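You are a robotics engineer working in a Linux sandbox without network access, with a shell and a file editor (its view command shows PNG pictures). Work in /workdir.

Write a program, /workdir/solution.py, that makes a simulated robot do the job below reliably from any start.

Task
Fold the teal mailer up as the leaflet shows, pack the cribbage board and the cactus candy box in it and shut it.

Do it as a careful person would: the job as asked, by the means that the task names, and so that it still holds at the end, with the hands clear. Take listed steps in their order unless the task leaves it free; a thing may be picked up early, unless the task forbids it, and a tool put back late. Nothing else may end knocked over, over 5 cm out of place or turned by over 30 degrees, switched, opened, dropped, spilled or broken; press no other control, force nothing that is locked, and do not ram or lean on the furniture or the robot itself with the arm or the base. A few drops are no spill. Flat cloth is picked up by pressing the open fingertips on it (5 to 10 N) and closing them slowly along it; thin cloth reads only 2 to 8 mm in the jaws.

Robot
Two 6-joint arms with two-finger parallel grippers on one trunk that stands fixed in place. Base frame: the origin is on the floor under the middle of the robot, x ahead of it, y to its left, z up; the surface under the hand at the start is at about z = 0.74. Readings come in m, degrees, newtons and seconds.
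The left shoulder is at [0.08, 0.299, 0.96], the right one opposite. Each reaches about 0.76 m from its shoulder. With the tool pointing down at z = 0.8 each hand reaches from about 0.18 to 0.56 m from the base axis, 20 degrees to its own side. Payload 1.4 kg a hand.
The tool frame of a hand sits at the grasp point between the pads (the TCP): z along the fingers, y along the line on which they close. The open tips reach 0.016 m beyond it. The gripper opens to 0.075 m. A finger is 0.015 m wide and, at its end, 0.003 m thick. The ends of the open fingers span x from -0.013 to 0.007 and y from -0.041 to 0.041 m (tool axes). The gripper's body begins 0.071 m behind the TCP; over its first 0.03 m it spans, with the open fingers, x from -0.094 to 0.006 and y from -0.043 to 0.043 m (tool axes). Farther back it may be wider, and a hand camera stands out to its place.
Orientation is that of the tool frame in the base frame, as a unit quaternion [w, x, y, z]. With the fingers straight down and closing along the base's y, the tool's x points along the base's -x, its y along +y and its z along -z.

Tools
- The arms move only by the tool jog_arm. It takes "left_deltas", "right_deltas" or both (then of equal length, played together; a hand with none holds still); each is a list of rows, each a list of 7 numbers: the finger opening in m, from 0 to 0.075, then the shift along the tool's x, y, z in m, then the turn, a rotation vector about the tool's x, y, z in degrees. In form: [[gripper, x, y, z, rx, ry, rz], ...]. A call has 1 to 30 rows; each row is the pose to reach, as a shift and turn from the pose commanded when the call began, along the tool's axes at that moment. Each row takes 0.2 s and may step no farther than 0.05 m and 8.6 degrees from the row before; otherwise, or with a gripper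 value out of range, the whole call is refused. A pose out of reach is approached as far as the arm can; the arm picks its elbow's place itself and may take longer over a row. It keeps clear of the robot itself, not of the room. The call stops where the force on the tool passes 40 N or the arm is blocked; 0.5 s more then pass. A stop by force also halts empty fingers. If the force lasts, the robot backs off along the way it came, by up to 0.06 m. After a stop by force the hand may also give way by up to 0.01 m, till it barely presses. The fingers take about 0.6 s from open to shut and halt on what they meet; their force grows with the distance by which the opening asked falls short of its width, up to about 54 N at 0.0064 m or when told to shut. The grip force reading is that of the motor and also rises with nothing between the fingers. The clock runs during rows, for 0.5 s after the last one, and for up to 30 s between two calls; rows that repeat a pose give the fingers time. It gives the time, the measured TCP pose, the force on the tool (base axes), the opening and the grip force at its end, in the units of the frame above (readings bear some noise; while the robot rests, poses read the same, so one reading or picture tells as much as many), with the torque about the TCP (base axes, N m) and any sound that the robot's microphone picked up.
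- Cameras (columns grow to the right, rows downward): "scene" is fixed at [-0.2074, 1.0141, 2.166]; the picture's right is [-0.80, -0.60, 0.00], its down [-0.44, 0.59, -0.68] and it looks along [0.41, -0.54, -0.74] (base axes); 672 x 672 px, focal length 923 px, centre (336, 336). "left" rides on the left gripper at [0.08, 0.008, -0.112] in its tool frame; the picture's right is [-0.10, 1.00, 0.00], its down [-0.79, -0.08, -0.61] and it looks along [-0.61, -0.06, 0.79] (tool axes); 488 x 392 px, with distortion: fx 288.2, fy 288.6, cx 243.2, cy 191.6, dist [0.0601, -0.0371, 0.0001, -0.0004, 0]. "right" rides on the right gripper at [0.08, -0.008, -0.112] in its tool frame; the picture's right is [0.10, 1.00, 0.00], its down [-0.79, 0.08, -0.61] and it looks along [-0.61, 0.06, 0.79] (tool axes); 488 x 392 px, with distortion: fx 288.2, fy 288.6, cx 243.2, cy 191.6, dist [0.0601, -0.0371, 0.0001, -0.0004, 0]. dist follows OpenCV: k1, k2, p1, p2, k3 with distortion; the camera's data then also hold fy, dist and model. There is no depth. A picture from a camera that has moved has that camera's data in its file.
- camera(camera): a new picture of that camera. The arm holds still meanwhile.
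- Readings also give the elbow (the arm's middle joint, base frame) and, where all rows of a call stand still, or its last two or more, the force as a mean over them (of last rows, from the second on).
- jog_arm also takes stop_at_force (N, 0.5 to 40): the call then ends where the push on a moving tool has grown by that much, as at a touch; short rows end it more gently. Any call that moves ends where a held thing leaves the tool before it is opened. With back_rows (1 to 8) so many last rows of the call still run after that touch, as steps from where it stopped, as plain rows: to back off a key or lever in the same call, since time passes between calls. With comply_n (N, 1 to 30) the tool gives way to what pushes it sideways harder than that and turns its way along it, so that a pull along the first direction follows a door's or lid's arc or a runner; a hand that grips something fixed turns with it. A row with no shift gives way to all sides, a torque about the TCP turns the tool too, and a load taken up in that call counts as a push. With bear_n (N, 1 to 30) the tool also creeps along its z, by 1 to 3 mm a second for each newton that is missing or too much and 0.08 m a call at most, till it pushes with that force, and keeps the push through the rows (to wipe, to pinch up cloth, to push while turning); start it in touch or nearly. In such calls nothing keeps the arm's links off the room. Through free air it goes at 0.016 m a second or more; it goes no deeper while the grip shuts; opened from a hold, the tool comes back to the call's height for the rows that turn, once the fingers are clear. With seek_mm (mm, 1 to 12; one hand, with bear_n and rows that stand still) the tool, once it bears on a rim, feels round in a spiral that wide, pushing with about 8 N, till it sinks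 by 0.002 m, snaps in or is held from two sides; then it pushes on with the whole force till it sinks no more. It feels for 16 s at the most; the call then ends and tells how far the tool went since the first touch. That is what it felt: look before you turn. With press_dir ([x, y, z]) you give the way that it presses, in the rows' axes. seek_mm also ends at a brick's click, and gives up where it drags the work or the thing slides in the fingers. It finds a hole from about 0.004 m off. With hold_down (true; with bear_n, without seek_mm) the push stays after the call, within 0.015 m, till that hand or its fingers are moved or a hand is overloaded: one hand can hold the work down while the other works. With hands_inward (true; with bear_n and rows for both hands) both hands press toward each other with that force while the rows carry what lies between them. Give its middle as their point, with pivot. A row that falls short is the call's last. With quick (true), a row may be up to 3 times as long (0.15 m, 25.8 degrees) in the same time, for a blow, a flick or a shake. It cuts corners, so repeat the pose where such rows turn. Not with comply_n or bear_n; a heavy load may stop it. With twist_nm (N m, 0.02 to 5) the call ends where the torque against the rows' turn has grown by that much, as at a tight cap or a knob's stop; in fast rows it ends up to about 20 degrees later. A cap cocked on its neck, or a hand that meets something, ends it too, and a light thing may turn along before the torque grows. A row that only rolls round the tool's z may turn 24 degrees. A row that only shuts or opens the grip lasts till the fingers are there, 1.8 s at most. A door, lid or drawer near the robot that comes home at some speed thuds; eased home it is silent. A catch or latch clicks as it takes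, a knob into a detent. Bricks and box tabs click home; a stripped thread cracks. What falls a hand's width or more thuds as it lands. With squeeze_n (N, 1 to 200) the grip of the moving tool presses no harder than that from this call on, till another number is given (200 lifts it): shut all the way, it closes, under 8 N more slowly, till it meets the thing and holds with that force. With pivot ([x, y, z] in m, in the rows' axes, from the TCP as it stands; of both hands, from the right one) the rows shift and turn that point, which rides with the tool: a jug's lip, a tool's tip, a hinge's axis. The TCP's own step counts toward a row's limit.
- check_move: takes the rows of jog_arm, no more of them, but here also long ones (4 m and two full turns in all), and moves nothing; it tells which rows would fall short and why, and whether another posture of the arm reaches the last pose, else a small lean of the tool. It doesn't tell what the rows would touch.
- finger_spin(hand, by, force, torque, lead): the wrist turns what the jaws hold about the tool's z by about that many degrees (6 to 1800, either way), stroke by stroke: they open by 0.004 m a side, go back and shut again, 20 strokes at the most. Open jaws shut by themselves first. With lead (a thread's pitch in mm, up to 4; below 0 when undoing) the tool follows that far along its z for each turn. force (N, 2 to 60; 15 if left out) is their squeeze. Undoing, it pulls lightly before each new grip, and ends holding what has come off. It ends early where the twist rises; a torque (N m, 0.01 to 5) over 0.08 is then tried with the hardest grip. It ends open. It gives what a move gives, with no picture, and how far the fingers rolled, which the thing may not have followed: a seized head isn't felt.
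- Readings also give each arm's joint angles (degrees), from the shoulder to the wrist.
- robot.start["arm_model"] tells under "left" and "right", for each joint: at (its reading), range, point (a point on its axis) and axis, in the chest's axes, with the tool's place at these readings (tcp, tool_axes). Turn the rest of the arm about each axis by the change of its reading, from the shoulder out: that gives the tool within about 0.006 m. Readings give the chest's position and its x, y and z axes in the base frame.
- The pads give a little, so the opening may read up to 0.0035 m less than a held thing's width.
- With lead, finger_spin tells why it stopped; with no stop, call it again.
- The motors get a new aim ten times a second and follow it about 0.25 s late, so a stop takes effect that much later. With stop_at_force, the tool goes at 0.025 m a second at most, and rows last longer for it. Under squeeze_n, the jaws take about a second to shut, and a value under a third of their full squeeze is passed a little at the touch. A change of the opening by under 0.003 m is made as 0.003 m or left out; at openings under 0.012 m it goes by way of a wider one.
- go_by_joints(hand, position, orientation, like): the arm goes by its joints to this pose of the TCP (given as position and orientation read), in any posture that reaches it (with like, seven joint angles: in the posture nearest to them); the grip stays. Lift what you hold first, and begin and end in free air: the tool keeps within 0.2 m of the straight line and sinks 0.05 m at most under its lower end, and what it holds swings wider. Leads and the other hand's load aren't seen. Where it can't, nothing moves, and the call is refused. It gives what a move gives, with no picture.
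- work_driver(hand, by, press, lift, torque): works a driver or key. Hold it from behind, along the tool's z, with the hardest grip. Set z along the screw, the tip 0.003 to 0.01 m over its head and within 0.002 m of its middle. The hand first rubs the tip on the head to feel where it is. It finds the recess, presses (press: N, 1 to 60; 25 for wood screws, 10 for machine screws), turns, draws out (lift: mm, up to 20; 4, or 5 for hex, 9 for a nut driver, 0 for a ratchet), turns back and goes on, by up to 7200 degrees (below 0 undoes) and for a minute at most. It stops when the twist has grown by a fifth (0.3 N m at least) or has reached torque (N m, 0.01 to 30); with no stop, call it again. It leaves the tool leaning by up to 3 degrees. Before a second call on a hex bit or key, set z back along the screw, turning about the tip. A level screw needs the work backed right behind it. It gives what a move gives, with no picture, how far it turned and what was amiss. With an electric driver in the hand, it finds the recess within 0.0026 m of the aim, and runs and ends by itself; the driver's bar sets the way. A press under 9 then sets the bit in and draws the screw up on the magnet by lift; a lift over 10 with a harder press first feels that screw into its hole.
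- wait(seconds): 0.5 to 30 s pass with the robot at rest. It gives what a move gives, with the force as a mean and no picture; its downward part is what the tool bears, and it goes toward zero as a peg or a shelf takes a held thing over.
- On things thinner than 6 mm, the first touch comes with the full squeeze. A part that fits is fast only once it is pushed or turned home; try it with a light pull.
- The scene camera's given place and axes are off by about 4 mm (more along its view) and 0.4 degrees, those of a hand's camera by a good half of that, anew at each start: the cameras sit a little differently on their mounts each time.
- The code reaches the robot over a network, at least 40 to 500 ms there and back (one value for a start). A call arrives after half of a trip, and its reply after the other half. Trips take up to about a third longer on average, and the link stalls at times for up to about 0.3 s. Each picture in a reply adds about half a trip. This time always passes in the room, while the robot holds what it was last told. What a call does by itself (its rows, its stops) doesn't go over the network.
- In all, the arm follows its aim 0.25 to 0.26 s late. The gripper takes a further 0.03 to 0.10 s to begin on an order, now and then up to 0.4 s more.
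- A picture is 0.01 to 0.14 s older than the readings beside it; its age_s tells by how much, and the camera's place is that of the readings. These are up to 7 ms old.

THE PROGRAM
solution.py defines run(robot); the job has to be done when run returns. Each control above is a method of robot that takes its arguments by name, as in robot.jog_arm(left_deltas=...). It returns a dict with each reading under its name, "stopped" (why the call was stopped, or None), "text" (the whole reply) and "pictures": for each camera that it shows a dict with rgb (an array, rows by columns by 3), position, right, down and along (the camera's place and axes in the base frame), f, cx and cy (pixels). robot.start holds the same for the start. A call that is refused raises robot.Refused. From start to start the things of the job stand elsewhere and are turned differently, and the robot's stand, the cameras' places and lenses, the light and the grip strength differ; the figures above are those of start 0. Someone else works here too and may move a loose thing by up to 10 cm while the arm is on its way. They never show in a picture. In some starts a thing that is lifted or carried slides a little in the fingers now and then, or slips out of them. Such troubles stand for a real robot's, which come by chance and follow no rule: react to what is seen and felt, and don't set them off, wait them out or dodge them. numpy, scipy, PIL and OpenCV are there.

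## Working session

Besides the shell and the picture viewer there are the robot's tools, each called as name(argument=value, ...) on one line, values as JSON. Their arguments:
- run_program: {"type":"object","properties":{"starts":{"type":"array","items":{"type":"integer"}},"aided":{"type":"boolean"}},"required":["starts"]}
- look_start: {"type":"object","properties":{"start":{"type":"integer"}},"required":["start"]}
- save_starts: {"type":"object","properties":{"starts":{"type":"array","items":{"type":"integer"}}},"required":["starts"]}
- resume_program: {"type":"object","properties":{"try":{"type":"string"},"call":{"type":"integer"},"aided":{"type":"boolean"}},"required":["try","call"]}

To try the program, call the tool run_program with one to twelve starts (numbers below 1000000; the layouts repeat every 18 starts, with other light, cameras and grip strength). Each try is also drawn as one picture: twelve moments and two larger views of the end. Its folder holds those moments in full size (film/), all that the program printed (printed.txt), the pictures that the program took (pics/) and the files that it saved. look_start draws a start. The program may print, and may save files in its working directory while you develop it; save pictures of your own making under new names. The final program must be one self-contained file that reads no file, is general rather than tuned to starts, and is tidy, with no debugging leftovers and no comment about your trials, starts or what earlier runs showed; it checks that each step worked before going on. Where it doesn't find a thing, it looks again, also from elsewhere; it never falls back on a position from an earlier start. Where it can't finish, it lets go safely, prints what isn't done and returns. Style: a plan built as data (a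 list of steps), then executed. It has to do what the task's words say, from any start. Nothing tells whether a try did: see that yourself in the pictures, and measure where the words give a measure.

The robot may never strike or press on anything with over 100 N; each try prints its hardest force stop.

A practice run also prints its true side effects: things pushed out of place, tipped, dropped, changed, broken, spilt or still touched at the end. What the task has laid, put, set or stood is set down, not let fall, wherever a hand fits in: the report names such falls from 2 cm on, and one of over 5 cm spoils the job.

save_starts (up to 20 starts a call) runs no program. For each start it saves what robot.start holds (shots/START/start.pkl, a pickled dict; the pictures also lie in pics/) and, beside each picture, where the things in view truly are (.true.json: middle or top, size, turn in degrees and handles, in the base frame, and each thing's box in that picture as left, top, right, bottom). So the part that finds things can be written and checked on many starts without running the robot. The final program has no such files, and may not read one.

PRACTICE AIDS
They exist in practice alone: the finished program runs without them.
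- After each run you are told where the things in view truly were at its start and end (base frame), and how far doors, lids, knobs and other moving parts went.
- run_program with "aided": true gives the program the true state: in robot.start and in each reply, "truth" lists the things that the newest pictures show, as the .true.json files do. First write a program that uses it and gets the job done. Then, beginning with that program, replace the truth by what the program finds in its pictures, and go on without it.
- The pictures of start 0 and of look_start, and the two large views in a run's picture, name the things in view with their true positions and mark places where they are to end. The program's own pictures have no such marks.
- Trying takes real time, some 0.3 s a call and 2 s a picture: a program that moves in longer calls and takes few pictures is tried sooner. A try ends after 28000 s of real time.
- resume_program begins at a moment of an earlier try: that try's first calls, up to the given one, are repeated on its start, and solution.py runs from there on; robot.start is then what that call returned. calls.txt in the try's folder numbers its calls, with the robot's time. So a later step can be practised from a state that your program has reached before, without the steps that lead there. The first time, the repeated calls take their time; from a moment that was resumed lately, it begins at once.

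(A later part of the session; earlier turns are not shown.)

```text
truly, parts that move: teal mailer right front ear turns from 90 (shut) to 0 (open) degrees: -0 at the start, -7.8 to 155.8 on the way, 89.5 at the end; teal mailer front wall turns from 90 (shut) to 0 (open) degrees: 0 at the start, 0 to 140.3 on the way, 89.2 at the end; teal mailer right outer wall turns from 90 (shut) to 0 (open) degrees: -0 at the start, -0.3 to 90.7 on the way, 89.6 at the end; teal mailer right wall top turns from 90 (shut) to 0 (open) degrees: -0 at the start, -0 to 93.5 on the way, 91.7 at the end; teal mailer right inner wall turns from 90 (shut) to 0 (open) degrees: -0 at the start, -0.1 to 109.4 on the way, 87.7 at the end; teal mailer left front ear turns from 90 (shut) to 0 (open) degrees: -0 at the start, -7.8 to 157.4 on the way, 89.4 at the end; teal mailer left outer wall turns from 90 (shut) to 0 (open) degrees: -0 at the start, -0.1 to 90.4 on the way, 89.6 at the end; teal mailer left wall top turns from 90 (shut) to 0 (open) degrees: -0 at the start, -0 to 99.1 on the way, 91.5 at the end
find the mailer and the items
put the candy box aside
  a move was stopped: stopped in row 4 (right hand): the held thing left the tool; the commanded pose is now the measured one
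  the candy box is not in the hand
put the candy box aside
slide the blank into place
lift the front wall
lift the front wall
lift the front wall
lift the front wall
raise the front wall
make the front wall stay up
raise the back wall
raise the back wall
make the back wall stay up
fold the right back ear in
fold the right front ear in
roll the right side wall over
press the right tab home
fold the left back ear in
fold the left front ear in
roll the left side wall over
press the left tab home
pack the cribbage board
pack the candy box
fold the lid's left wing in
fold the lid's right wing in
bend the tuck flap
shut the lid
the mailer is packed and shut

start 211: the program ran to its end; ended at 1310 s after 1147 calls; force stops 2, the hardest at 40 N; side effects: none; picture: runs/141_start211/film.png
truly, at the start (base frame, m): teal mailer middle [0.426, -0.079, 0.741], turned -61.0 degrees; cribbage board middle [0.692, 0.246, 0.748], turned -132.0 degrees; teal mailer inside top [0.43, -0.077, 0.743], turned -61.0 degrees; cactus candy box middle [0.417, -0.363, 0.749], turned 53.0 degrees; teal mailer right front ear middle [0.407, -0.213, 0.741], turned to -0.0 degrees (shut 90.0, open 0.0); teal mailer left inner wall middle [0.335, 0.086, 0.741], turned to -0.0 degrees (shut 90.0, open 0.0); teal mailer left wall top middle [0.351, 0.056, 0.741], turned to -0.0 degrees (shut 90.0, open 0.0); teal mailer right inner wall middle [0.518, -0.245, 0.741], turned to -0.0 degrees (shut 90.0, open 0.0)
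truly, at the end (base frame, m): teal mailer middle [0.315, 0.042, 0.742], turned -73.0 degrees; cribbage board middle [0.34, 0.418, 0.748], turned -147.0 degrees; teal mailer inside top [0.319, 0.043, 0.743], turned -73.0 degrees; cactus candy box middle [0.331, -0.406, 0.749], turned 30.0 degrees; teal mailer left lid wing middle [0.336, 0.152, 0.854], turned to -1.2 degrees (shut 90.0, open 0.0); teal mailer left wall top middle [0.291, 0.123, 0.804], turned to 95.0 degrees (shut 90.0, open 0.0); teal mailer left outer wall middle [0.29, 0.127, 0.773], turned to 89.6 degrees (shut 90.0, open 0.0); teal mailer left inner wall middle [0.292, 0.12, 0.773], turned to 84.3 degrees (shut 90.0, open 0.0); teal mailer tuck flap middle [0.363, 0.056, 0.932], turned to 0.0 degrees (shut 90.0, open 0.0); teal mailer lid middle [0.364, 0.056, 0.854], turned to 0.3 degrees (shut 90.0, open 0.0); teal mailer right lid wing middle [0.392, -0.04, 0.854], turned to 0.7 degrees (shut 90.0, open 0.0); teal mailer back wall middle [0.364, 0.057, 0.773], turned to 90.1 degrees (shut 90.0, open 0.0); teal mailer right outer wall middle [0.34, -0.043, 0.773], turned to 89.6 degrees (shut 90.0, open 0.0); teal mailer front wall middle [0.266, 0.027, 0.773], turned to 89.8 degrees (shut 90.0, open 0.0); mailer leaflet middle [0.669, -0.336, 0.873], turned -92.0 degrees
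truly, parts that move: teal mailer right front ear turns from 90 (shut) to 0 (open) degrees: -0 at the start, -8 to 152.9 on the way, 89.4 at the end; teal mailer left inner wall turns from 90 (shut) to 0 (open) degrees: -0 at the start, -0.1 to 98.6 on the way, 84.3 at the end; teal mailer left wall top turns from 90 (shut) to 0 (open) degrees: -0 at the start, -0.1 to 99.6 on the way, 95 at the end; teal mailer right inner wall turns from 90 (shut) to 0 (open) degrees: -0 at the start, -0.1 to 110.7 on the way, 88.1 at the end; teal mailer left back ear turns from 90 (shut) to 0 (open) degrees: 0 at the start, -4.3 to 152.9 on the way, 89.4 at the end; teal mailer left outer wall turns from 90 (shut) to 0 (open) degrees: -0 at the start, -0 to 90.4 on the way, 89.6 at the end; teal mailer left lid wing turns from 90 (shut) to 0 (open) degrees: 0 at the start, -1.4 to 1.4 on the way, -1.2 at the end; teal mailer left front ear turns from 90 (shut) to 0 (open) degrees: -0 at the start, -8 to 151.2 on the way, 89.4 at the end
find the mailer and the items
put the cribbage board aside
put the cribbage board aside
  a move was stopped: stopped in row 5 (left hand): the held thing left the tool; the commanded pose is now the measured one
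  the cribbage board is not in the hand
put the cribbage board aside
  the cribbage board is not in the hand
put the cribbage board aside
put the candy box aside
slide the blank into place
slide the blank into place
lift the front wall
lift the front wall
  a move was stopped: stopped in row 2 (left hand): the force on the tool passed its limit at 40 N (the readings are from after the stop); the commanded pose is now the measured one
lift the front wall
lift the front wall
lift the front wall
lift the front wall
raise the front wall
make the front wall stay up
raise the back wall
make the back wall stay up
fold the right back ear in
fold the right front ear in
roll the right side wall over
press the right tab home
fold the left back ear in
fold the left front ear in
roll the left side wall over
press the left tab home
  a move was stopped: stopped in row 11 (left hand): the force on the tool passed its limit at 40 N (the readings are from after the stop); the commanded pose is now the measured one
press the left tab home
pack the cribbage board
  the arm would meet the robot's body
pack the cribbage board
  the arm would meet the robot's body
pack the cribbage board
  the arm would meet the robot's body
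pack the cribbage board
  the arm would meet the robot's body
pack the cribbage board
  the arm would meet the robot's body
  a move was stopped: stopped in row 3 (left hand): the held thing left the tool; the commanded pose is now the measured one
  the cribbage board is not in the hand
pack the cribbage board
  a move was stopped: stopped in row 4 (left hand): the held thing left the tool; the commanded pose is now the measured one
  the cribbage board is not in the hand
pack the cribbage board
  the arm would meet the robot's body
pack the cribbage board
  the arm would meet the robot's body
not done: pack the cribbage board; pack the candy box; fold the lid's left wing in; fold the lid's right wing in; bend the tuck flap; shut the lid

start 212: the program ran to its end; ended at 1308 s after 914 calls; force stops 0; side effects: none; picture: runs/141_start212/film.png
truly, at the start (base frame, m): teal mailer middle [0.421, 0.043, 0.741], turned -109.0 degrees; cribbage board middle [0.648, 0.306, 0.748], turned -80.0 degrees; teal mailer inside top [0.425, 0.042, 0.743], turned -109.0 degrees; cactus candy box middle [0.542, -0.253, 0.749], turned -55.0 degrees; teal mailer right inner wall middle [0.358, -0.135, 0.741], turned to -0.0 degrees (shut 90.0, open 0.0); teal mailer right wall top middle [0.37, -0.103, 0.741], turned to -0.0 degrees (shut 90.0, open 0.0); teal mailer left inner wall middle [0.484, 0.221, 0.741], turned to -0.0 degrees (shut 90.0, open 0.0); teal mailer right outer wall middle [0.381, -0.07, 0.741], turned to -0.0 degrees (shut 90.0, open 0.0); teal mailer left front ear middle [0.38, 0.172, 0.741], turned to -0.0 degrees (shut 90.0, open 0.0)
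truly, at the end (base frame, m): teal mailer left wall top middle [0.356, 0.131, 0.804], turned to 94.1 degrees (shut 90.0, open 0.0); teal mailer left outer wall middle [0.357, 0.134, 0.773], turned to 89.6 degrees (shut 90.0, open 0.0); teal mailer left lid wing middle [0.358, 0.123, 0.779], turned to 89.0 degrees (shut 90.0, open 0.0); teal mailer left inner wall middle [0.356, 0.127, 0.773], turned to 85.2 degrees (shut 90.0, open 0.0); teal mailer lid middle [0.356, 0.046, 0.802], turned to 91.1 degrees (shut 90.0, open 0.0); teal mailer front wall middle [0.304, 0.047, 0.773], turned to 89.2 degrees (shut 90.0, open 0.0); teal mailer tuck flap middle [0.307, 0.046, 0.772], turned to 88.5 degrees (shut 90.0, open 0.0); teal mailer right wall top middle [0.355, -0.039, 0.805], turned to 89.9 degrees (shut 90.0, open 0.0); teal mailer right outer wall middle [0.355, -0.043, 0.773], turned to 89.6 degrees (shut 90.0, open 0.0); teal mailer right inner wall middle [0.355, -0.035, 0.774], turned to 89.5 degrees (shut 90.0, open 0.0); teal mailer right lid wing middle [0.356, -0.031, 0.779], turned to 89.0 degrees (shut 90.0, open 0.0); teal mailer back wall middle [0.406, 0.045, 0.773], turned to 91.2 degrees (shut 90.0, open 0.0); mailer leaflet middle [0.722, -0.321, 0.873], turned -89.0 degrees
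truly, parts that move: teal mailer right inner wall turns from 90 (shut) to 0 (open) degrees: -0 at the start, -0.1 to 110.6 on the way, 89.5 at the end; teal mailer right wall top turns from 90 (shut) to 0 (open) degrees: -0 at the start, -0 to 91.9 on the way, 89.9 at the end; teal mailer left inner wall turns from 90 (shut) to 0 (open) degrees: -0 at the start, -0 to 109.9 on the way, 85.2 at the end; teal mailer right outer wall turns from 90 (shut) to 0 (open) degrees: -0 at the start, -0.1 to 91 on the way, 89.6 at the end; teal mailer left front ear turns from 90 (shut) to 0 (open) degrees: -0 at the start, -8.7 to 150.2 on the way, 89.4 at the end; teal mailer left wall top turns from 90 (shut) to 0 (open) degrees: -0 at the start, -0.1 to 98.8 on the way, 94.1 at the end; teal mailer left outer wall turns from 90 (shut) to 0 (open) degrees: -0 at the start, -0 to 90.4 on the way, 89.6 at the end; teal mailer front wall turns from 90 (shut) to 0 (open) degrees: 0 at the start, 0 to 140.7 on the way, 89.2 at the end
find the mailer and the items
put the cribbage board aside
put the cribbage board aside
put the candy box aside
slide the blank into place
slide the blank into place
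lift the front wall
lift the front wall
lift the front wall
lift the front wall
raise the front wall
make the front wall stay up
raise the back wall
make the back wall stay up
fold the right back ear in
fold the right front ear in
roll the right side wall over
press the right tab home
fold the left back ear in
fold the left front ear in
roll the left side wall over
press the left tab home
pack the cribbage board
pack the candy box
fold the lid's left wing in
fold the lid's right wing in
bend the tuck flap
shut the lid
the mailer is packed and shut

start 213: the program ran to its end; ended at 1498 s after 1001 calls; force stops 0; side effects: none; picture: runs/141_start213/film.png
truly, at the start (base frame, m): teal mailer middle [0.363, -0.017, 0.741], turned -108.0 degrees; cribbage board middle [0.577, 0.157, 0.748], turned 6.0 degrees; teal mailer inside top [0.367, -0.018, 0.743], turned -108.0 degrees; cactus candy box middle [0.355, -0.304, 0.749], turned 2.0 degrees; teal mailer right inner wall middle [0.304, -0.196, 0.741], turned to -0.0 degrees (shut 90.0, open 0.0); teal mailer right wall top middle [0.314, -0.163, 0.741], turned to -0.0 degrees (shut 90.0, open 0.0); teal mailer right outer wall middle [0.325, -0.13, 0.741], turned to -0.0 degrees (shut 90.0, open 0.0); teal mailer right back ear middle [0.407, -0.144, 0.741], turned to 0.0 degrees (shut 90.0, open 0.0); teal mailer right front ear middle [0.252, -0.093, 0.741], turned to -0.0 degrees (shut 90.0, open 0.0); teal mailer right lid wing middle [0.487, -0.164, 0.741], turned to 0.0 degrees (shut 90.0, open 0.0); teal mailer back wall middle [0.442, -0.043, 0.741], turned to -0.0 degrees (shut 90.0, open 0.0); teal mailer front wall middle [0.285, 0.01, 0.741], turned to 0.0 degrees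 (shut 90.0, open 0.0); teal mailer lid middle [0.519, -0.069, 0.741], turned to -0.0 degrees (shut 90.0, open 0.0); teal mailer tuck flap middle [0.593, -0.093, 0.741], turned to -0.0 degrees (shut 90.0, open 0.0); teal mailer left back ear middle [0.475, 0.06, 0.741], turned to 0.0 degrees (shut 90.0, open 0.0); mailer leaflet middle [0.595, -0.424, 0.873], turned -91.0 degrees
truly, at the end (base frame, m): teal mailer left wall top middle [0.372, 0.125, 0.804], turned to 92.6 degrees (shut 90.0, open 0.0); teal mailer left outer wall middle [0.372, 0.128, 0.773], turned to 89.6 degrees (shut 90.0, open 0.0); teal mailer left lid wing middle [0.373, 0.117, 0.779], turned to 90.4 degrees (shut 90.0, open 0.0); teal mailer left inner wall middle [0.372, 0.121, 0.774], turned to 86.7 degrees (shut 90.0, open 0.0); teal mailer lid middle [0.369, 0.04, 0.802], turned to 91.4 degrees (shut 90.0, open 0.0); teal mailer front wall middle [0.317, 0.042, 0.773], turned to 89.2 degrees (shut 90.0, open 0.0); teal mailer right wall top middle [0.366, -0.045, 0.804], turned to 93.0 degrees (shut 90.0, open 0.0); teal mailer tuck flap middle [0.32, 0.042, 0.772], turned to 88.2 degrees (shut 90.0, open 0.0); teal mailer right outer wall middle [0.365, -0.049, 0.773], turned to 89.6 degrees (shut 90.0, open 0.0); teal mailer right inner wall middle [0.366, -0.042, 0.773], turned to 86.4 degrees (shut 90.0, open 0.0); mailer leaflet middle [0.595, -0.424, 0.873], turned -91.0 degrees; teal mailer right lid wing middle [0.367, -0.037, 0.779], turned to 90.3 degrees (shut 90.0, open 0.0); teal mailer back wall middle [0.419, 0.038, 0.773], turned to 91.2 degrees (shut 90.0, open 0.0)
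truly, parts that move: teal mailer right inner wall turns from 90 (shut) to 0 (open) degrees: -0 at the start, -0.1 to 110.6 on the way, 86.4 at the end; teal mailer right wall top turns from 90 (shut) to 0 (open) degrees: -0 at the start, -0.1 to 94.9 on the way, 93 at the end; teal mailer right outer wall turns from 90 (shut) to 0 (open) degrees: -0 at the start, -0 to 90.8 on the way, 89.6 at the end; teal mailer right back ear turns from 90 (shut) to 0 (open) degrees: 0 at the start, -5.8 to 149.4 on the way, 89.4 at the end; teal mailer right front ear turns from 90 (shut) to 0 (open) degrees: -0 at the start, -8.4 to 153.5 on the way, 89.5 at the end; teal mailer right lid wing turns from 90 (shut) to 0 (open) degrees: 0 at the start, 0 to 152.3 on the way, 90.3 at the end; teal mailer back wall turns from 90 (shut) to 0 (open) degrees: -0 at the start, -0 to 138.6 on the way, 91.2 at the end; teal mailer front wall turns from 90 (shut) to 0 (open) degrees: 0 at the start, 0 to 140.6 on the way, 89.2 at the end
find the mailer and the items
put the cribbage board aside
  a move was stopped: stopped in row 7 (left hand): the held thing left the tool; the commanded pose is now the measured one
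  the cribbage board is not in the hand
put the cribbage board aside
put the candy box aside
slide the blank into place
slide the blank into place
lift the front wall
lift the front wall
lift the front wall
lift the front wall
lift the front wall
raise the front wall
make the front wall stay up
raise the back wall
make the back wall stay up
fold the right back ear in
fold the right front ear in
roll the right side wall over
press the right tab home
fold the left back ear in
fold the left front ear in
roll the left side wall over
press the left tab home
pack the cribbage board
pack the candy box
  a move was stopped: stopped in row 9 (right hand): the held thing left the tool; the commanded pose is now the measured one
  the candy box is not in the hand
pack the candy box
fold the lid's left wing in
fold the lid's right wing in
bend the tuck flap
shut the lid
the mailer is packed and shut

start 214: the program ran to its end; ended at 1306 s after 955 calls; force stops 0; side effects: none; picture: runs/141_start214/film.png
truly, at the start (base frame, m): teal mailer middle [0.28, 0.012, 0.741], turned -102.0 degrees; cribbage board middle [0.344, 0.276, 0.748], turned 8.0 degrees; teal mailer inside top [0.284, 0.011, 0.743], turned -102.0 degrees; cactus candy box middle [0.39, -0.255, 0.749], turned 54.0 degrees; teal mailer left inner wall middle [0.318, 0.197, 0.741], turned to -0.0 degrees (shut 90.0, open 0.0); mailer leaflet middle [0.597, -0.374, 0.873], turned -89.0 degrees; teal mailer left wall top middle [0.312, 0.164, 0.741], turned to -0.0 degrees (shut 90.0, open 0.0); teal mailer right inner wall middle [0.242, -0.173, 0.741], turned to -0.0 degrees (shut 90.0, open 0.0); teal mailer left front ear middle [0.222, 0.134, 0.741], turned to -0.0 degrees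 (shut 90.0, open 0.0); teal mailer left outer wall middle [0.304, 0.13, 0.741], turned to -0.0 degrees (shut 90.0, open 0.0); teal mailer right wall top middle [0.249, -0.139, 0.741], turned to -0.0 degrees (shut 90.0, open 0.0); teal mailer right outer wall middle [0.256, -0.105, 0.741], turned to -0.0 degrees (shut 90.0, open 0.0); teal mailer right back ear middle [0.338, -0.11, 0.741], turned to 0.0 degrees (shut 90.0, open 0.0); teal mailer left back ear middle [0.382, 0.101, 0.741], turned to 0.0 degrees (shut 90.0, open 0.0)
truly, at the end (base frame, m): teal mailer left wall top middle [0.371, 0.127, 0.804], turned to 91.0 degrees (shut 90.0, open 0.0); teal mailer left outer wall middle [0.371, 0.13, 0.773], turned to 89.6 degrees (shut 90.0, open 0.0); teal mailer left inner wall middle [0.371, 0.123, 0.774], turned to 88.4 degrees (shut 90.0, open 0.0); teal mailer left lid wing middle [0.372, 0.118, 0.779], turned to 90.6 degrees (shut 90.0, open 0.0); teal mailer lid middle [0.37, 0.041, 0.802], turned to 91.4 degrees (shut 90.0, open 0.0); teal mailer front wall middle [0.318, 0.042, 0.773], turned to 89.2 degrees (shut 90.0, open 0.0); teal mailer tuck flap middle [0.321, 0.042, 0.772], turned to 88.2 degrees (shut 90.0, open 0.0); teal mailer right wall top middle [0.368, -0.044, 0.805], turned to 89.3 degrees (shut 90.0, open 0.0); mailer leaflet middle [0.597, -0.374, 0.873], turned -89.0 degrees; teal mailer right outer wall middle [0.368, -0.047, 0.773], turned to 89.6 degrees (shut 90.0, open 0.0); teal mailer right inner wall middle [0.368, -0.04, 0.774], turned to 90.1 degrees (shut 90.0, open 0.0); teal mailer right lid wing middle [0.37, -0.036, 0.779], turned to 89.1 degrees (shut 90.0, open 0.0); teal mailer back wall middle [0.42, 0.04,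 0.773], turned to 91.2 degrees (shut 90.0, open 0.0)
truly, parts that move: teal mailer left inner wall turns from 90 (shut) to 0 (open) degrees: -0 at the start, -0.1 to 107.5 on the way, 88.4 at the end; teal mailer left wall top turns from 90 (shut) to 0 (open) degrees: -0 at the start, -0.1 to 99.2 on the way, 91 at the end; teal mailer right inner wall turns from 90 (shut) to 0 (open) degrees: -0 at the start, -0.1 to 110.2 on the way, 90.1 at the end; teal mailer left front ear turns from 90 (shut) to 0 (open) degrees: -0 at the start, -10.8 to 156.2 on the way, 89.4 at the end; teal mailer left outer wall turns from 90 (shut) to 0 (open) degrees: -0 at the start, -0 to 90.4 on the way, 89.6 at the end; teal mailer right wall top turns from 90 (shut) to 0 (open) degrees: -0 at the start, -0 to 91.9 on the way, 89.3 at the end; teal mailer right outer wall turns from 90 (shut) to 0 (open) degrees: -0 at the start, -0 to 90.9 on the way, 89.6 at the end; teal mailer right back ear turns from 90 (shut) to 0 (open) degrees: 0 at the start, -6.5 to 154.5 on the way, 89.4 at the end
find the mailer and the items
put the cribbage board aside
put the candy box aside
slide the blank into place
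slide the blank into place
lift the front wall
lift the front wall
lift the front wall
lift the front wall
lift the front wall
raise the front wall
make the front wall stay up
raise the back wall
make the back wall stay up
fold the right back ear in
fold the right front ear in
roll the right side wall over
press the right tab home
fold the left back ear in
fold the left front ear in
roll the left side wall over
press the left tab home
pack the cribbage board
pack the candy box
  a move was stopped: stopped in row 4 (right hand): the held thing left the tool; the commanded pose is now the measured one
  the candy box is not in the hand
pack the candy box
fold the lid's left wing in
fold the lid's right wing in
bend the tuck flap
shut the lid
the mailer is packed and shut

start 215: the program ran to its end; ended at 1043 s after 878 calls; force stops 0; side effects: none; picture: runs/141_start215/film.png
truly, at the start (base frame, m): teal mailer middle [0.255, 0.072, 0.741], turned -85.0 degrees; cribbage board middle [0.471, 0.434, 0.748], turned 82.0 degrees; teal mailer inside top [0.259, 0.072, 0.743], turned -85.0 degrees; cactus candy box middle [0.382, -0.203, 0.749], turned 111.0 degrees; teal mailer right wall top middle [0.269, -0.082, 0.741], turned to -0.0 degrees (shut 90.0, open 0.0); teal mailer right outer wall middle [0.266, -0.047, 0.741], turned to -0.0 degrees (shut 90.0, open 0.0); teal mailer right inner wall middle [0.272, -0.116, 0.741], turned to -0.0 degrees (shut 90.0, open 0.0); teal mailer right back ear middle [0.346, -0.028, 0.741], turned to 0.0 degrees (shut 90.0, open 0.0); teal mailer right front ear middle [0.183, -0.043, 0.741], turned to -0.0 degrees (shut 90.0, open 0.0); teal mailer back wall middle [0.337, 0.08, 0.741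], turned to -0.0 degrees (shut 90.0, open 0.0); teal mailer front wall middle [0.172, 0.064, 0.741], turned to 0.0 degrees (shut 90.0, open 0.0); teal mailer right lid wing middle [0.428, -0.012, 0.741], turned to 0.0 degrees (shut 90.0, open 0.0); teal mailer lid middle [0.418, 0.087, 0.741], turned to -0.0 degrees (shut 90.0, open 0.0); teal mailer left outer wall middle [0.244, 0.192, 0.741], turned to -0.0 degrees (shut 90.0, open 0.0); teal mailer left back ear middle [0.326, 0.187, 0.741], turned to 0.0 degrees (shut 90.0, open 0.0); teal mailer left front ear middle [0.164, 0.172, 0.741], turned to -0.0 degrees (shut 90.0, open 0.0)
truly, at the end (base frame, m): teal mailer left wall top middle [0.361, 0.134, 0.804], turned to 90.6 degrees (shut 90.0, open 0.0); teal mailer left outer wall middle [0.361, 0.137, 0.773], turned to 89.6 degrees (shut 90.0, open 0.0); teal mailer left lid wing middle [0.362, 0.126, 0.779], turned to 89.4 degrees (shut 90.0, open 0.0); teal mailer left inner wall middle [0.361, 0.13, 0.774], turned to 88.8 degrees (shut 90.0, open 0.0); teal mailer lid middle [0.361, 0.049, 0.802], turned to 91.4 degrees (shut 90.0, open 0.0); mailer leaflet middle [0.585, -0.295, 0.873], turned -90.0 degrees; teal mailer front wall middle [0.308, 0.049, 0.773], turned to 89.2 degrees (shut 90.0, open 0.0); teal mailer tuck flap middle [0.311, 0.049, 0.772], turned to 88.2 degrees (shut 90.0, open 0.0); teal mailer right wall top middle [0.36, -0.037, 0.805], turned to 90.1 degrees (shut 90.0, open 0.0); teal mailer right outer wall middle [0.36, -0.04, 0.773], turned to 89.6 degrees (shut 90.0, open 0.0); teal mailer back wall middle [0.411, 0.049, 0.773], turned to 91.2 degrees (shut 90.0, open 0.0); teal mailer right inner wall middle [0.36, -0.033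, 0.774], turned to 89.3 degrees (shut 90.0, open 0.0); teal mailer right lid wing middle [0.362, -0.029, 0.779], turned to 89.0 degrees (shut 90.0, open 0.0)
truly, parts that move: teal mailer right wall top turns from 90 (shut) to 0 (open) degrees: -0 at the start, -0.1 to 95.7 on the way, 90.1 at the end; teal mailer right outer wall turns from 90 (shut) to 0 (open) degrees: -0 at the start, -0 to 90.5 on the way, 89.6 at the end; teal mailer right inner wall turns from 90 (shut) to 0 (open) degrees: -0 at the start, -0.1 to 109.9 on the way, 89.3 at the end; teal mailer right back ear turns from 90 (shut) to 0 (open) degrees: 0 at the start, -5 to 150.7 on the way, 89.5 at the end; teal mailer right front ear turns from 90 (shut) to 0 (open) degrees: -0 at the start, -12.7 to 154.9 on the way, 89.4 at the end; teal mailer back wall turns from 90 (shut) to 0 (open) degrees: -0 at the start, -0.1 to 138.1 on the way, 91.2 at the end; teal mailer front wall turns from 90 (shut) to 0 (open) degrees: 0 at the start, 0 to 142.6 on the way, 89.2 at the end; teal mailer right lid wing turns from 90 (shut) to 0 (open) degrees: 0 at the start, 0 to 148.8 on the way, 89 at the end
find the mailer and the items
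put the candy box aside
slide the blank into place
slide the blank into place
lift the front wall
lift the front wall
lift the front wall
lift the front wall
raise the front wall
make the front wall stay up
raise the back wall
make the back wall stay up
fold the right back ear in
fold the right front ear in
roll the right side wall over
press the right tab home
fold the left back ear in
fold the left front ear in
roll the left side wall over
press the left tab home
pack the cribbage board
pack the candy box
fold the lid's left wing in
fold the lid's right wing in
bend the tuck flap
shut the lid
the mailer is packed and shut

start 216: the program ran to its end; ended at 1355 s after 943 calls; force stops 0; side effects: none; picture: runs/141_start216/film.png
truly, at the start (base frame, m): teal mailer middle [0.438, 0.17, 0.741], turned -80.0 degrees; cribbage board middle [0.697, 0.409, 0.748], turned -89.0 degrees; teal mailer inside top [0.442, 0.171, 0.743], turned -80.0 degrees; cactus candy box middle [0.48, -0.247, 0.749], turned 151.0 degrees; teal mailer right front ear middle [0.377, 0.049, 0.741], turned to -0.0 degrees (shut 90.0, open 0.0); teal mailer right inner wall middle [0.472, -0.016, 0.741], turned to -0.0 degrees (shut 90.0, open 0.0); teal mailer left front ear middle [0.339, 0.261, 0.741], turned to -0.0 degrees (shut 90.0, open 0.0); teal mailer right wall top middle [0.466, 0.018, 0.741], turned to -0.0 degrees (shut 90.0, open 0.0); teal mailer left wall top middle [0.411, 0.322, 0.741], turned to -0.0 degrees (shut 90.0, open 0.0); teal mailer left outer wall middle [0.417, 0.288, 0.741], turned to -0.0 degrees (shut 90.0, open 0.0); teal mailer left inner wall middle [0.404, 0.356, 0.741], turned to -0.0 degrees (shut 90.0, open 0.0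); teal mailer right outer wall middle [0.46, 0.052, 0.741], turned to -0.0 degrees (shut 90.0, open 0.0); teal mailer front wall middle [0.357, 0.155, 0.741], turned to 0.0 degrees (shut 90.0, open 0.0); teal mailer left back ear middle [0.499, 0.29, 0.741], turned to 0.0 degrees (shut 90.0, open 0.0); teal mailer right back ear middle [0.538, 0.079, 0.741], turned to 0.0 degrees (shut 90.0, open 0.0); teal mailer back wall middle [0.52, 0.185, 0.741], turned to -0.0 degrees (shut 90.0, open 0.0)
truly, at the end (base frame, m): teal mailer left wall top middle [0.364, 0.136, 0.804], turned to 91.0 degrees (shut 90.0, open 0.0); teal mailer left outer wall middle [0.364, 0.139, 0.773], turned to 89.6 degrees (shut 90.0, open 0.0); teal mailer left lid wing middle [0.365, 0.128, 0.779], turned to 89.2 degrees (shut 90.0, open 0.0); teal mailer left inner wall middle [0.364, 0.132, 0.774], turned to 88.3 degrees (shut 90.0, open 0.0); teal mailer lid middle [0.361, 0.051, 0.802], turned to 91.4 degrees (shut 90.0, open 0.0); teal mailer front wall middle [0.308, 0.053, 0.773], turned to 89.2 degrees (shut 90.0, open 0.0); teal mailer tuck flap middle [0.311, 0.053, 0.772], turned to 88.2 degrees (shut 90.0, open 0.0); teal mailer right wall top middle [0.356, -0.034, 0.804], turned to 90.8 degrees (shut 90.0, open 0.0); teal mailer right outer wall middle [0.356, -0.037, 0.773], turned to 89.6 degrees (shut 90.0, open 0.0); teal mailer back wall middle [0.411, 0.049, 0.773], turned to 91.2 degrees (shut 90.0, open 0.0); teal mailer right inner wall middle [0.357, -0.03, 0.774], turned to 88.5 degrees (shut 90.0, open 0.0); teal mailer right lid wing middle [0.358, -0.026, 0.779], turned to 89.1 degrees (shut 90.0, open 0.0)
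truly, parts that move: teal mailer right front ear turns from 90 (shut) to 0 (open) degrees: -0 at the start, -7.4 to 152.4 on the way, 89.4 at the end; teal mailer right inner wall turns from 90 (shut) to 0 (open) degrees: -0 at the start, -0 to 111.1 on the way, 88.5 at the end; teal mailer left front ear turns from 90 (shut) to 0 (open) degrees: -0 at the start, -7.4 to 158.5 on the way, 89.4 at the end; teal mailer right wall top turns from 90 (shut) to 0 (open) degrees: -0 at the start, -0 to 94.1 on the way, 90.8 at the end; teal mailer left wall top turns from 90 (shut) to 0 (open) degrees: -0 at the start, -0.1 to 99.3 on the way, 91 at the end; teal mailer left outer wall turns from 90 (shut) to 0 (open) degrees: -0 at the start, -0 to 90.4 on the way, 89.6 at the end; teal mailer left inner wall turns from 90 (shut) to 0 (open) degrees: -0 at the start, -0 to 109.6 on the way, 88.3 at the end; teal mailer right outer wall turns from 90 (shut) to 0 (open) degrees: -0 at the start, -0.1 to 90.5 on the way, 89.6 at the end
find the mailer and the items
put the cribbage board aside
put the candy box aside
slide the blank into place
lift the front wall
slide the blank into place
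lift the front wall
lift the front wall
lift the front wall
lift the front wall
raise the front wall
make the front wall stay up
raise the back wall
make the back wall stay up
fold the right back ear in
fold the right front ear in
roll the right side wall over
press the right tab home
fold the left back ear in
fold the left front ear in
roll the left side wall over
press the left tab home
pack the cribbage board
pack the candy box
fold the lid's left wing in
fold the lid's right wing in
bend the tuck flap
shut the lid
the mailer is packed and shut

start 217: the program ran to its end; ended at 1219 s after 960 calls; force stops 0; side effects: none; picture: runs/141_start217/film.png
truly, at the start (base frame, m): teal mailer middle [0.398, -0.004, 0.741], turned -119.0 degrees; cribbage board middle [0.611, 0.167, 0.748], turned 176.0 degrees; teal mailer inside top [0.401, -0.006, 0.743], turned -119.0 degrees; cactus candy box middle [0.41, -0.442, 0.749], turned 29.0 degrees; teal mailer right inner wall middle [0.306, -0.17, 0.741], turned to -0.0 degrees (shut 90.0, open 0.0); teal mailer right wall top middle [0.323, -0.14, 0.741], turned to -0.0 degrees (shut 90.0, open 0.0); teal mailer right outer wall middle [0.34, -0.109, 0.741], turned to -0.0 degrees (shut 90.0, open 0.0); teal mailer right back ear middle [0.417, -0.138, 0.741], turned to 0.0 degrees (shut 90.0, open 0.0); teal mailer right front ear middle [0.274, -0.059, 0.741], turned to -0.0 degrees (shut 90.0, open 0.0); teal mailer right lid wing middle [0.493, -0.172, 0.741], turned to 0.0 degrees (shut 90.0, open 0.0); teal mailer back wall middle [0.471, -0.045, 0.741], turned to -0.0 degrees (shut 90.0, open 0.0); teal mailer lid middle [0.542, -0.084, 0.741], turned to -0.0 degrees (shut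 90.0, open 0.0); teal mailer front wall middle [0.325, 0.036, 0.741], turned to 0.0 degrees (shut 90.0, open 0.0); teal mailer tuck flap middle [0.61, -0.122, 0.741], turned to -0.0 degrees (shut 90.0, open 0.0); teal mailer left front ear middle [0.379, 0.129, 0.741], turned to -0.0 degrees (shut 90.0, open 0.0); teal mailer left back ear middle [0.521, 0.05, 0.741], turned to 0.0 degrees (shut 90.0, open 0.0)
truly, at the end (base frame, m): teal mailer left wall top middle [0.355, 0.133, 0.804], turned to 94.0 degrees (shut 90.0, open 0.0); teal mailer left outer wall middle [0.355, 0.136, 0.773], turned to 89.6 degrees (shut 90.0, open 0.0); teal mailer left lid wing middle [0.356, 0.125, 0.779], turned to 89.9 degrees (shut 90.0, open 0.0); teal mailer left inner wall middle [0.355, 0.129, 0.773], turned to 85.3 degrees (shut 90.0, open 0.0); teal mailer lid middle [0.355, 0.048, 0.802], turned to 91.3 degrees (shut 90.0, open 0.0); teal mailer right wall top middle [0.355, -0.038, 0.804], turned to 92.8 degrees (shut 90.0, open 0.0); teal mailer front wall middle [0.303, 0.047, 0.773], turned to 89.2 degrees (shut 90.0, open 0.0); teal mailer tuck flap middle [0.306, 0.047, 0.772], turned to 88.3 degrees (shut 90.0, open 0.0); teal mailer right outer wall middle [0.355, -0.041, 0.773], turned to 89.6 degrees (shut 90.0, open 0.0); teal mailer right inner wall middle [0.355, -0.034, 0.774], turned to 86.6 degrees (shut 90.0, open 0.0); teal mailer right lid wing middle [0.356, -0.029, 0.779], turned to 91.6 degrees (shut 90.0, open 0.0); teal mailer back wall middle [0.406, 0.048, 0.773], turned to 91.2 degrees (shut 90.0, open 0.0); mailer leaflet middle [0.694, -0.424, 0.873], turned -83.0 degrees
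truly, parts that move: teal mailer right inner wall turns from 90 (shut) to 0 (open) degrees: -0 at the start, -0 to 110.8 on the way, 86.6 at the end; teal mailer right wall top turns from 90 (shut) to 0 (open) degrees: -0 at the start, -0.1 to 94.8 on the way, 92.8 at the end; teal mailer right outer wall turns from 90 (shut) to 0 (open) degrees: -0 at the start, -0 to 90.5 on the way, 89.6 at the end; teal mailer right back ear turns from 90 (shut) to 0 (open) degrees: 0 at the start, -5.6 to 145.5 on the way, 89.5 at the end; teal mailer right front ear turns from 90 (shut) to 0 (open) degrees: -0 at the start, -9.3 to 155.2 on the way, 89.5 at the end; teal mailer right lid wing turns from 90 (shut) to 0 (open) degrees: 0 at the start, 0 to 154.5 on the way, 91.6 at the end; teal mailer back wall turns from 90 (shut) to 0 (open) degrees: -0 at the start, -0.2 to 138.5 on the way, 91.2 at the end; teal mailer lid turns from 90 (shut) to 0 (open) degrees: -0 at the start, -3.7 to 91.5 on the way, 91.3 at the end
find the mailer and the items
put the cribbage board aside
slide the blank into place
slide the blank into place
lift the front wall
lift the front wall
lift the front wall
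lift the front wall
raise the front wall
make the front wall stay up
raise the back wall
make the back wall stay up
fold the right back ear in
fold the right front ear in
roll the right side wall over
roll the right side wall over
press the right tab home
fold the left back ear in
fold the left front ear in
roll the left side wall over
press the left tab home
pack the cribbage board
  the cribbage board is not in the hand
pack the cribbage board
pack the candy box
fold the lid's left wing in
fold the lid's right wing in
bend the tuck flap
shut the lid
the mailer is packed and shut
```

```bash
cd /workdir
ls runs/141_start211 runs/141_start211/pics | head -20; ls runs/141_start211/pics | wc -l; tail -5 runs/141_start211/calls.txt; ls runs/141_start208/pics | tail -70 | grep png | tr '\n' ' '
```

```text
runs/141_start211:
calls.txt
film
film.png
pics
printed.txt
solution.py

runs/141_start211/pics:
000_left.json
000_left.png
000_right.json
000_right.png
000_scene.json
000_scene.png
001_scene.json
001_scene.png
002_left.json
002_left.png
003_right.json
356
1143 1306.7 s jog_arm
1144 1306.9 s check_move
1145 1308.1 s jog_arm
1146 1308.4 s check_move
1147 1309.5 s jog_arm
731_left.png 738_right.png 741_right.png 752_right.png 770_right.png 771_left.png 772_scene.png 777_right.png 778_left.png 779_scene.png 788_right.png 789_left.png 790_scene.png 797_left.png 804_right.png 807_right.png 818_right.png 836_right.png 837_left.png 838_scene.png 843_right.png 844_left.png 845_scene.png 854_right.png 855_left.png 856_scene.png 863_left.png 870_right.png 873_right.png 884_right.png 885_left.png 886_scene.png 901_right.png 902_left.png 903_scene.png 
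```

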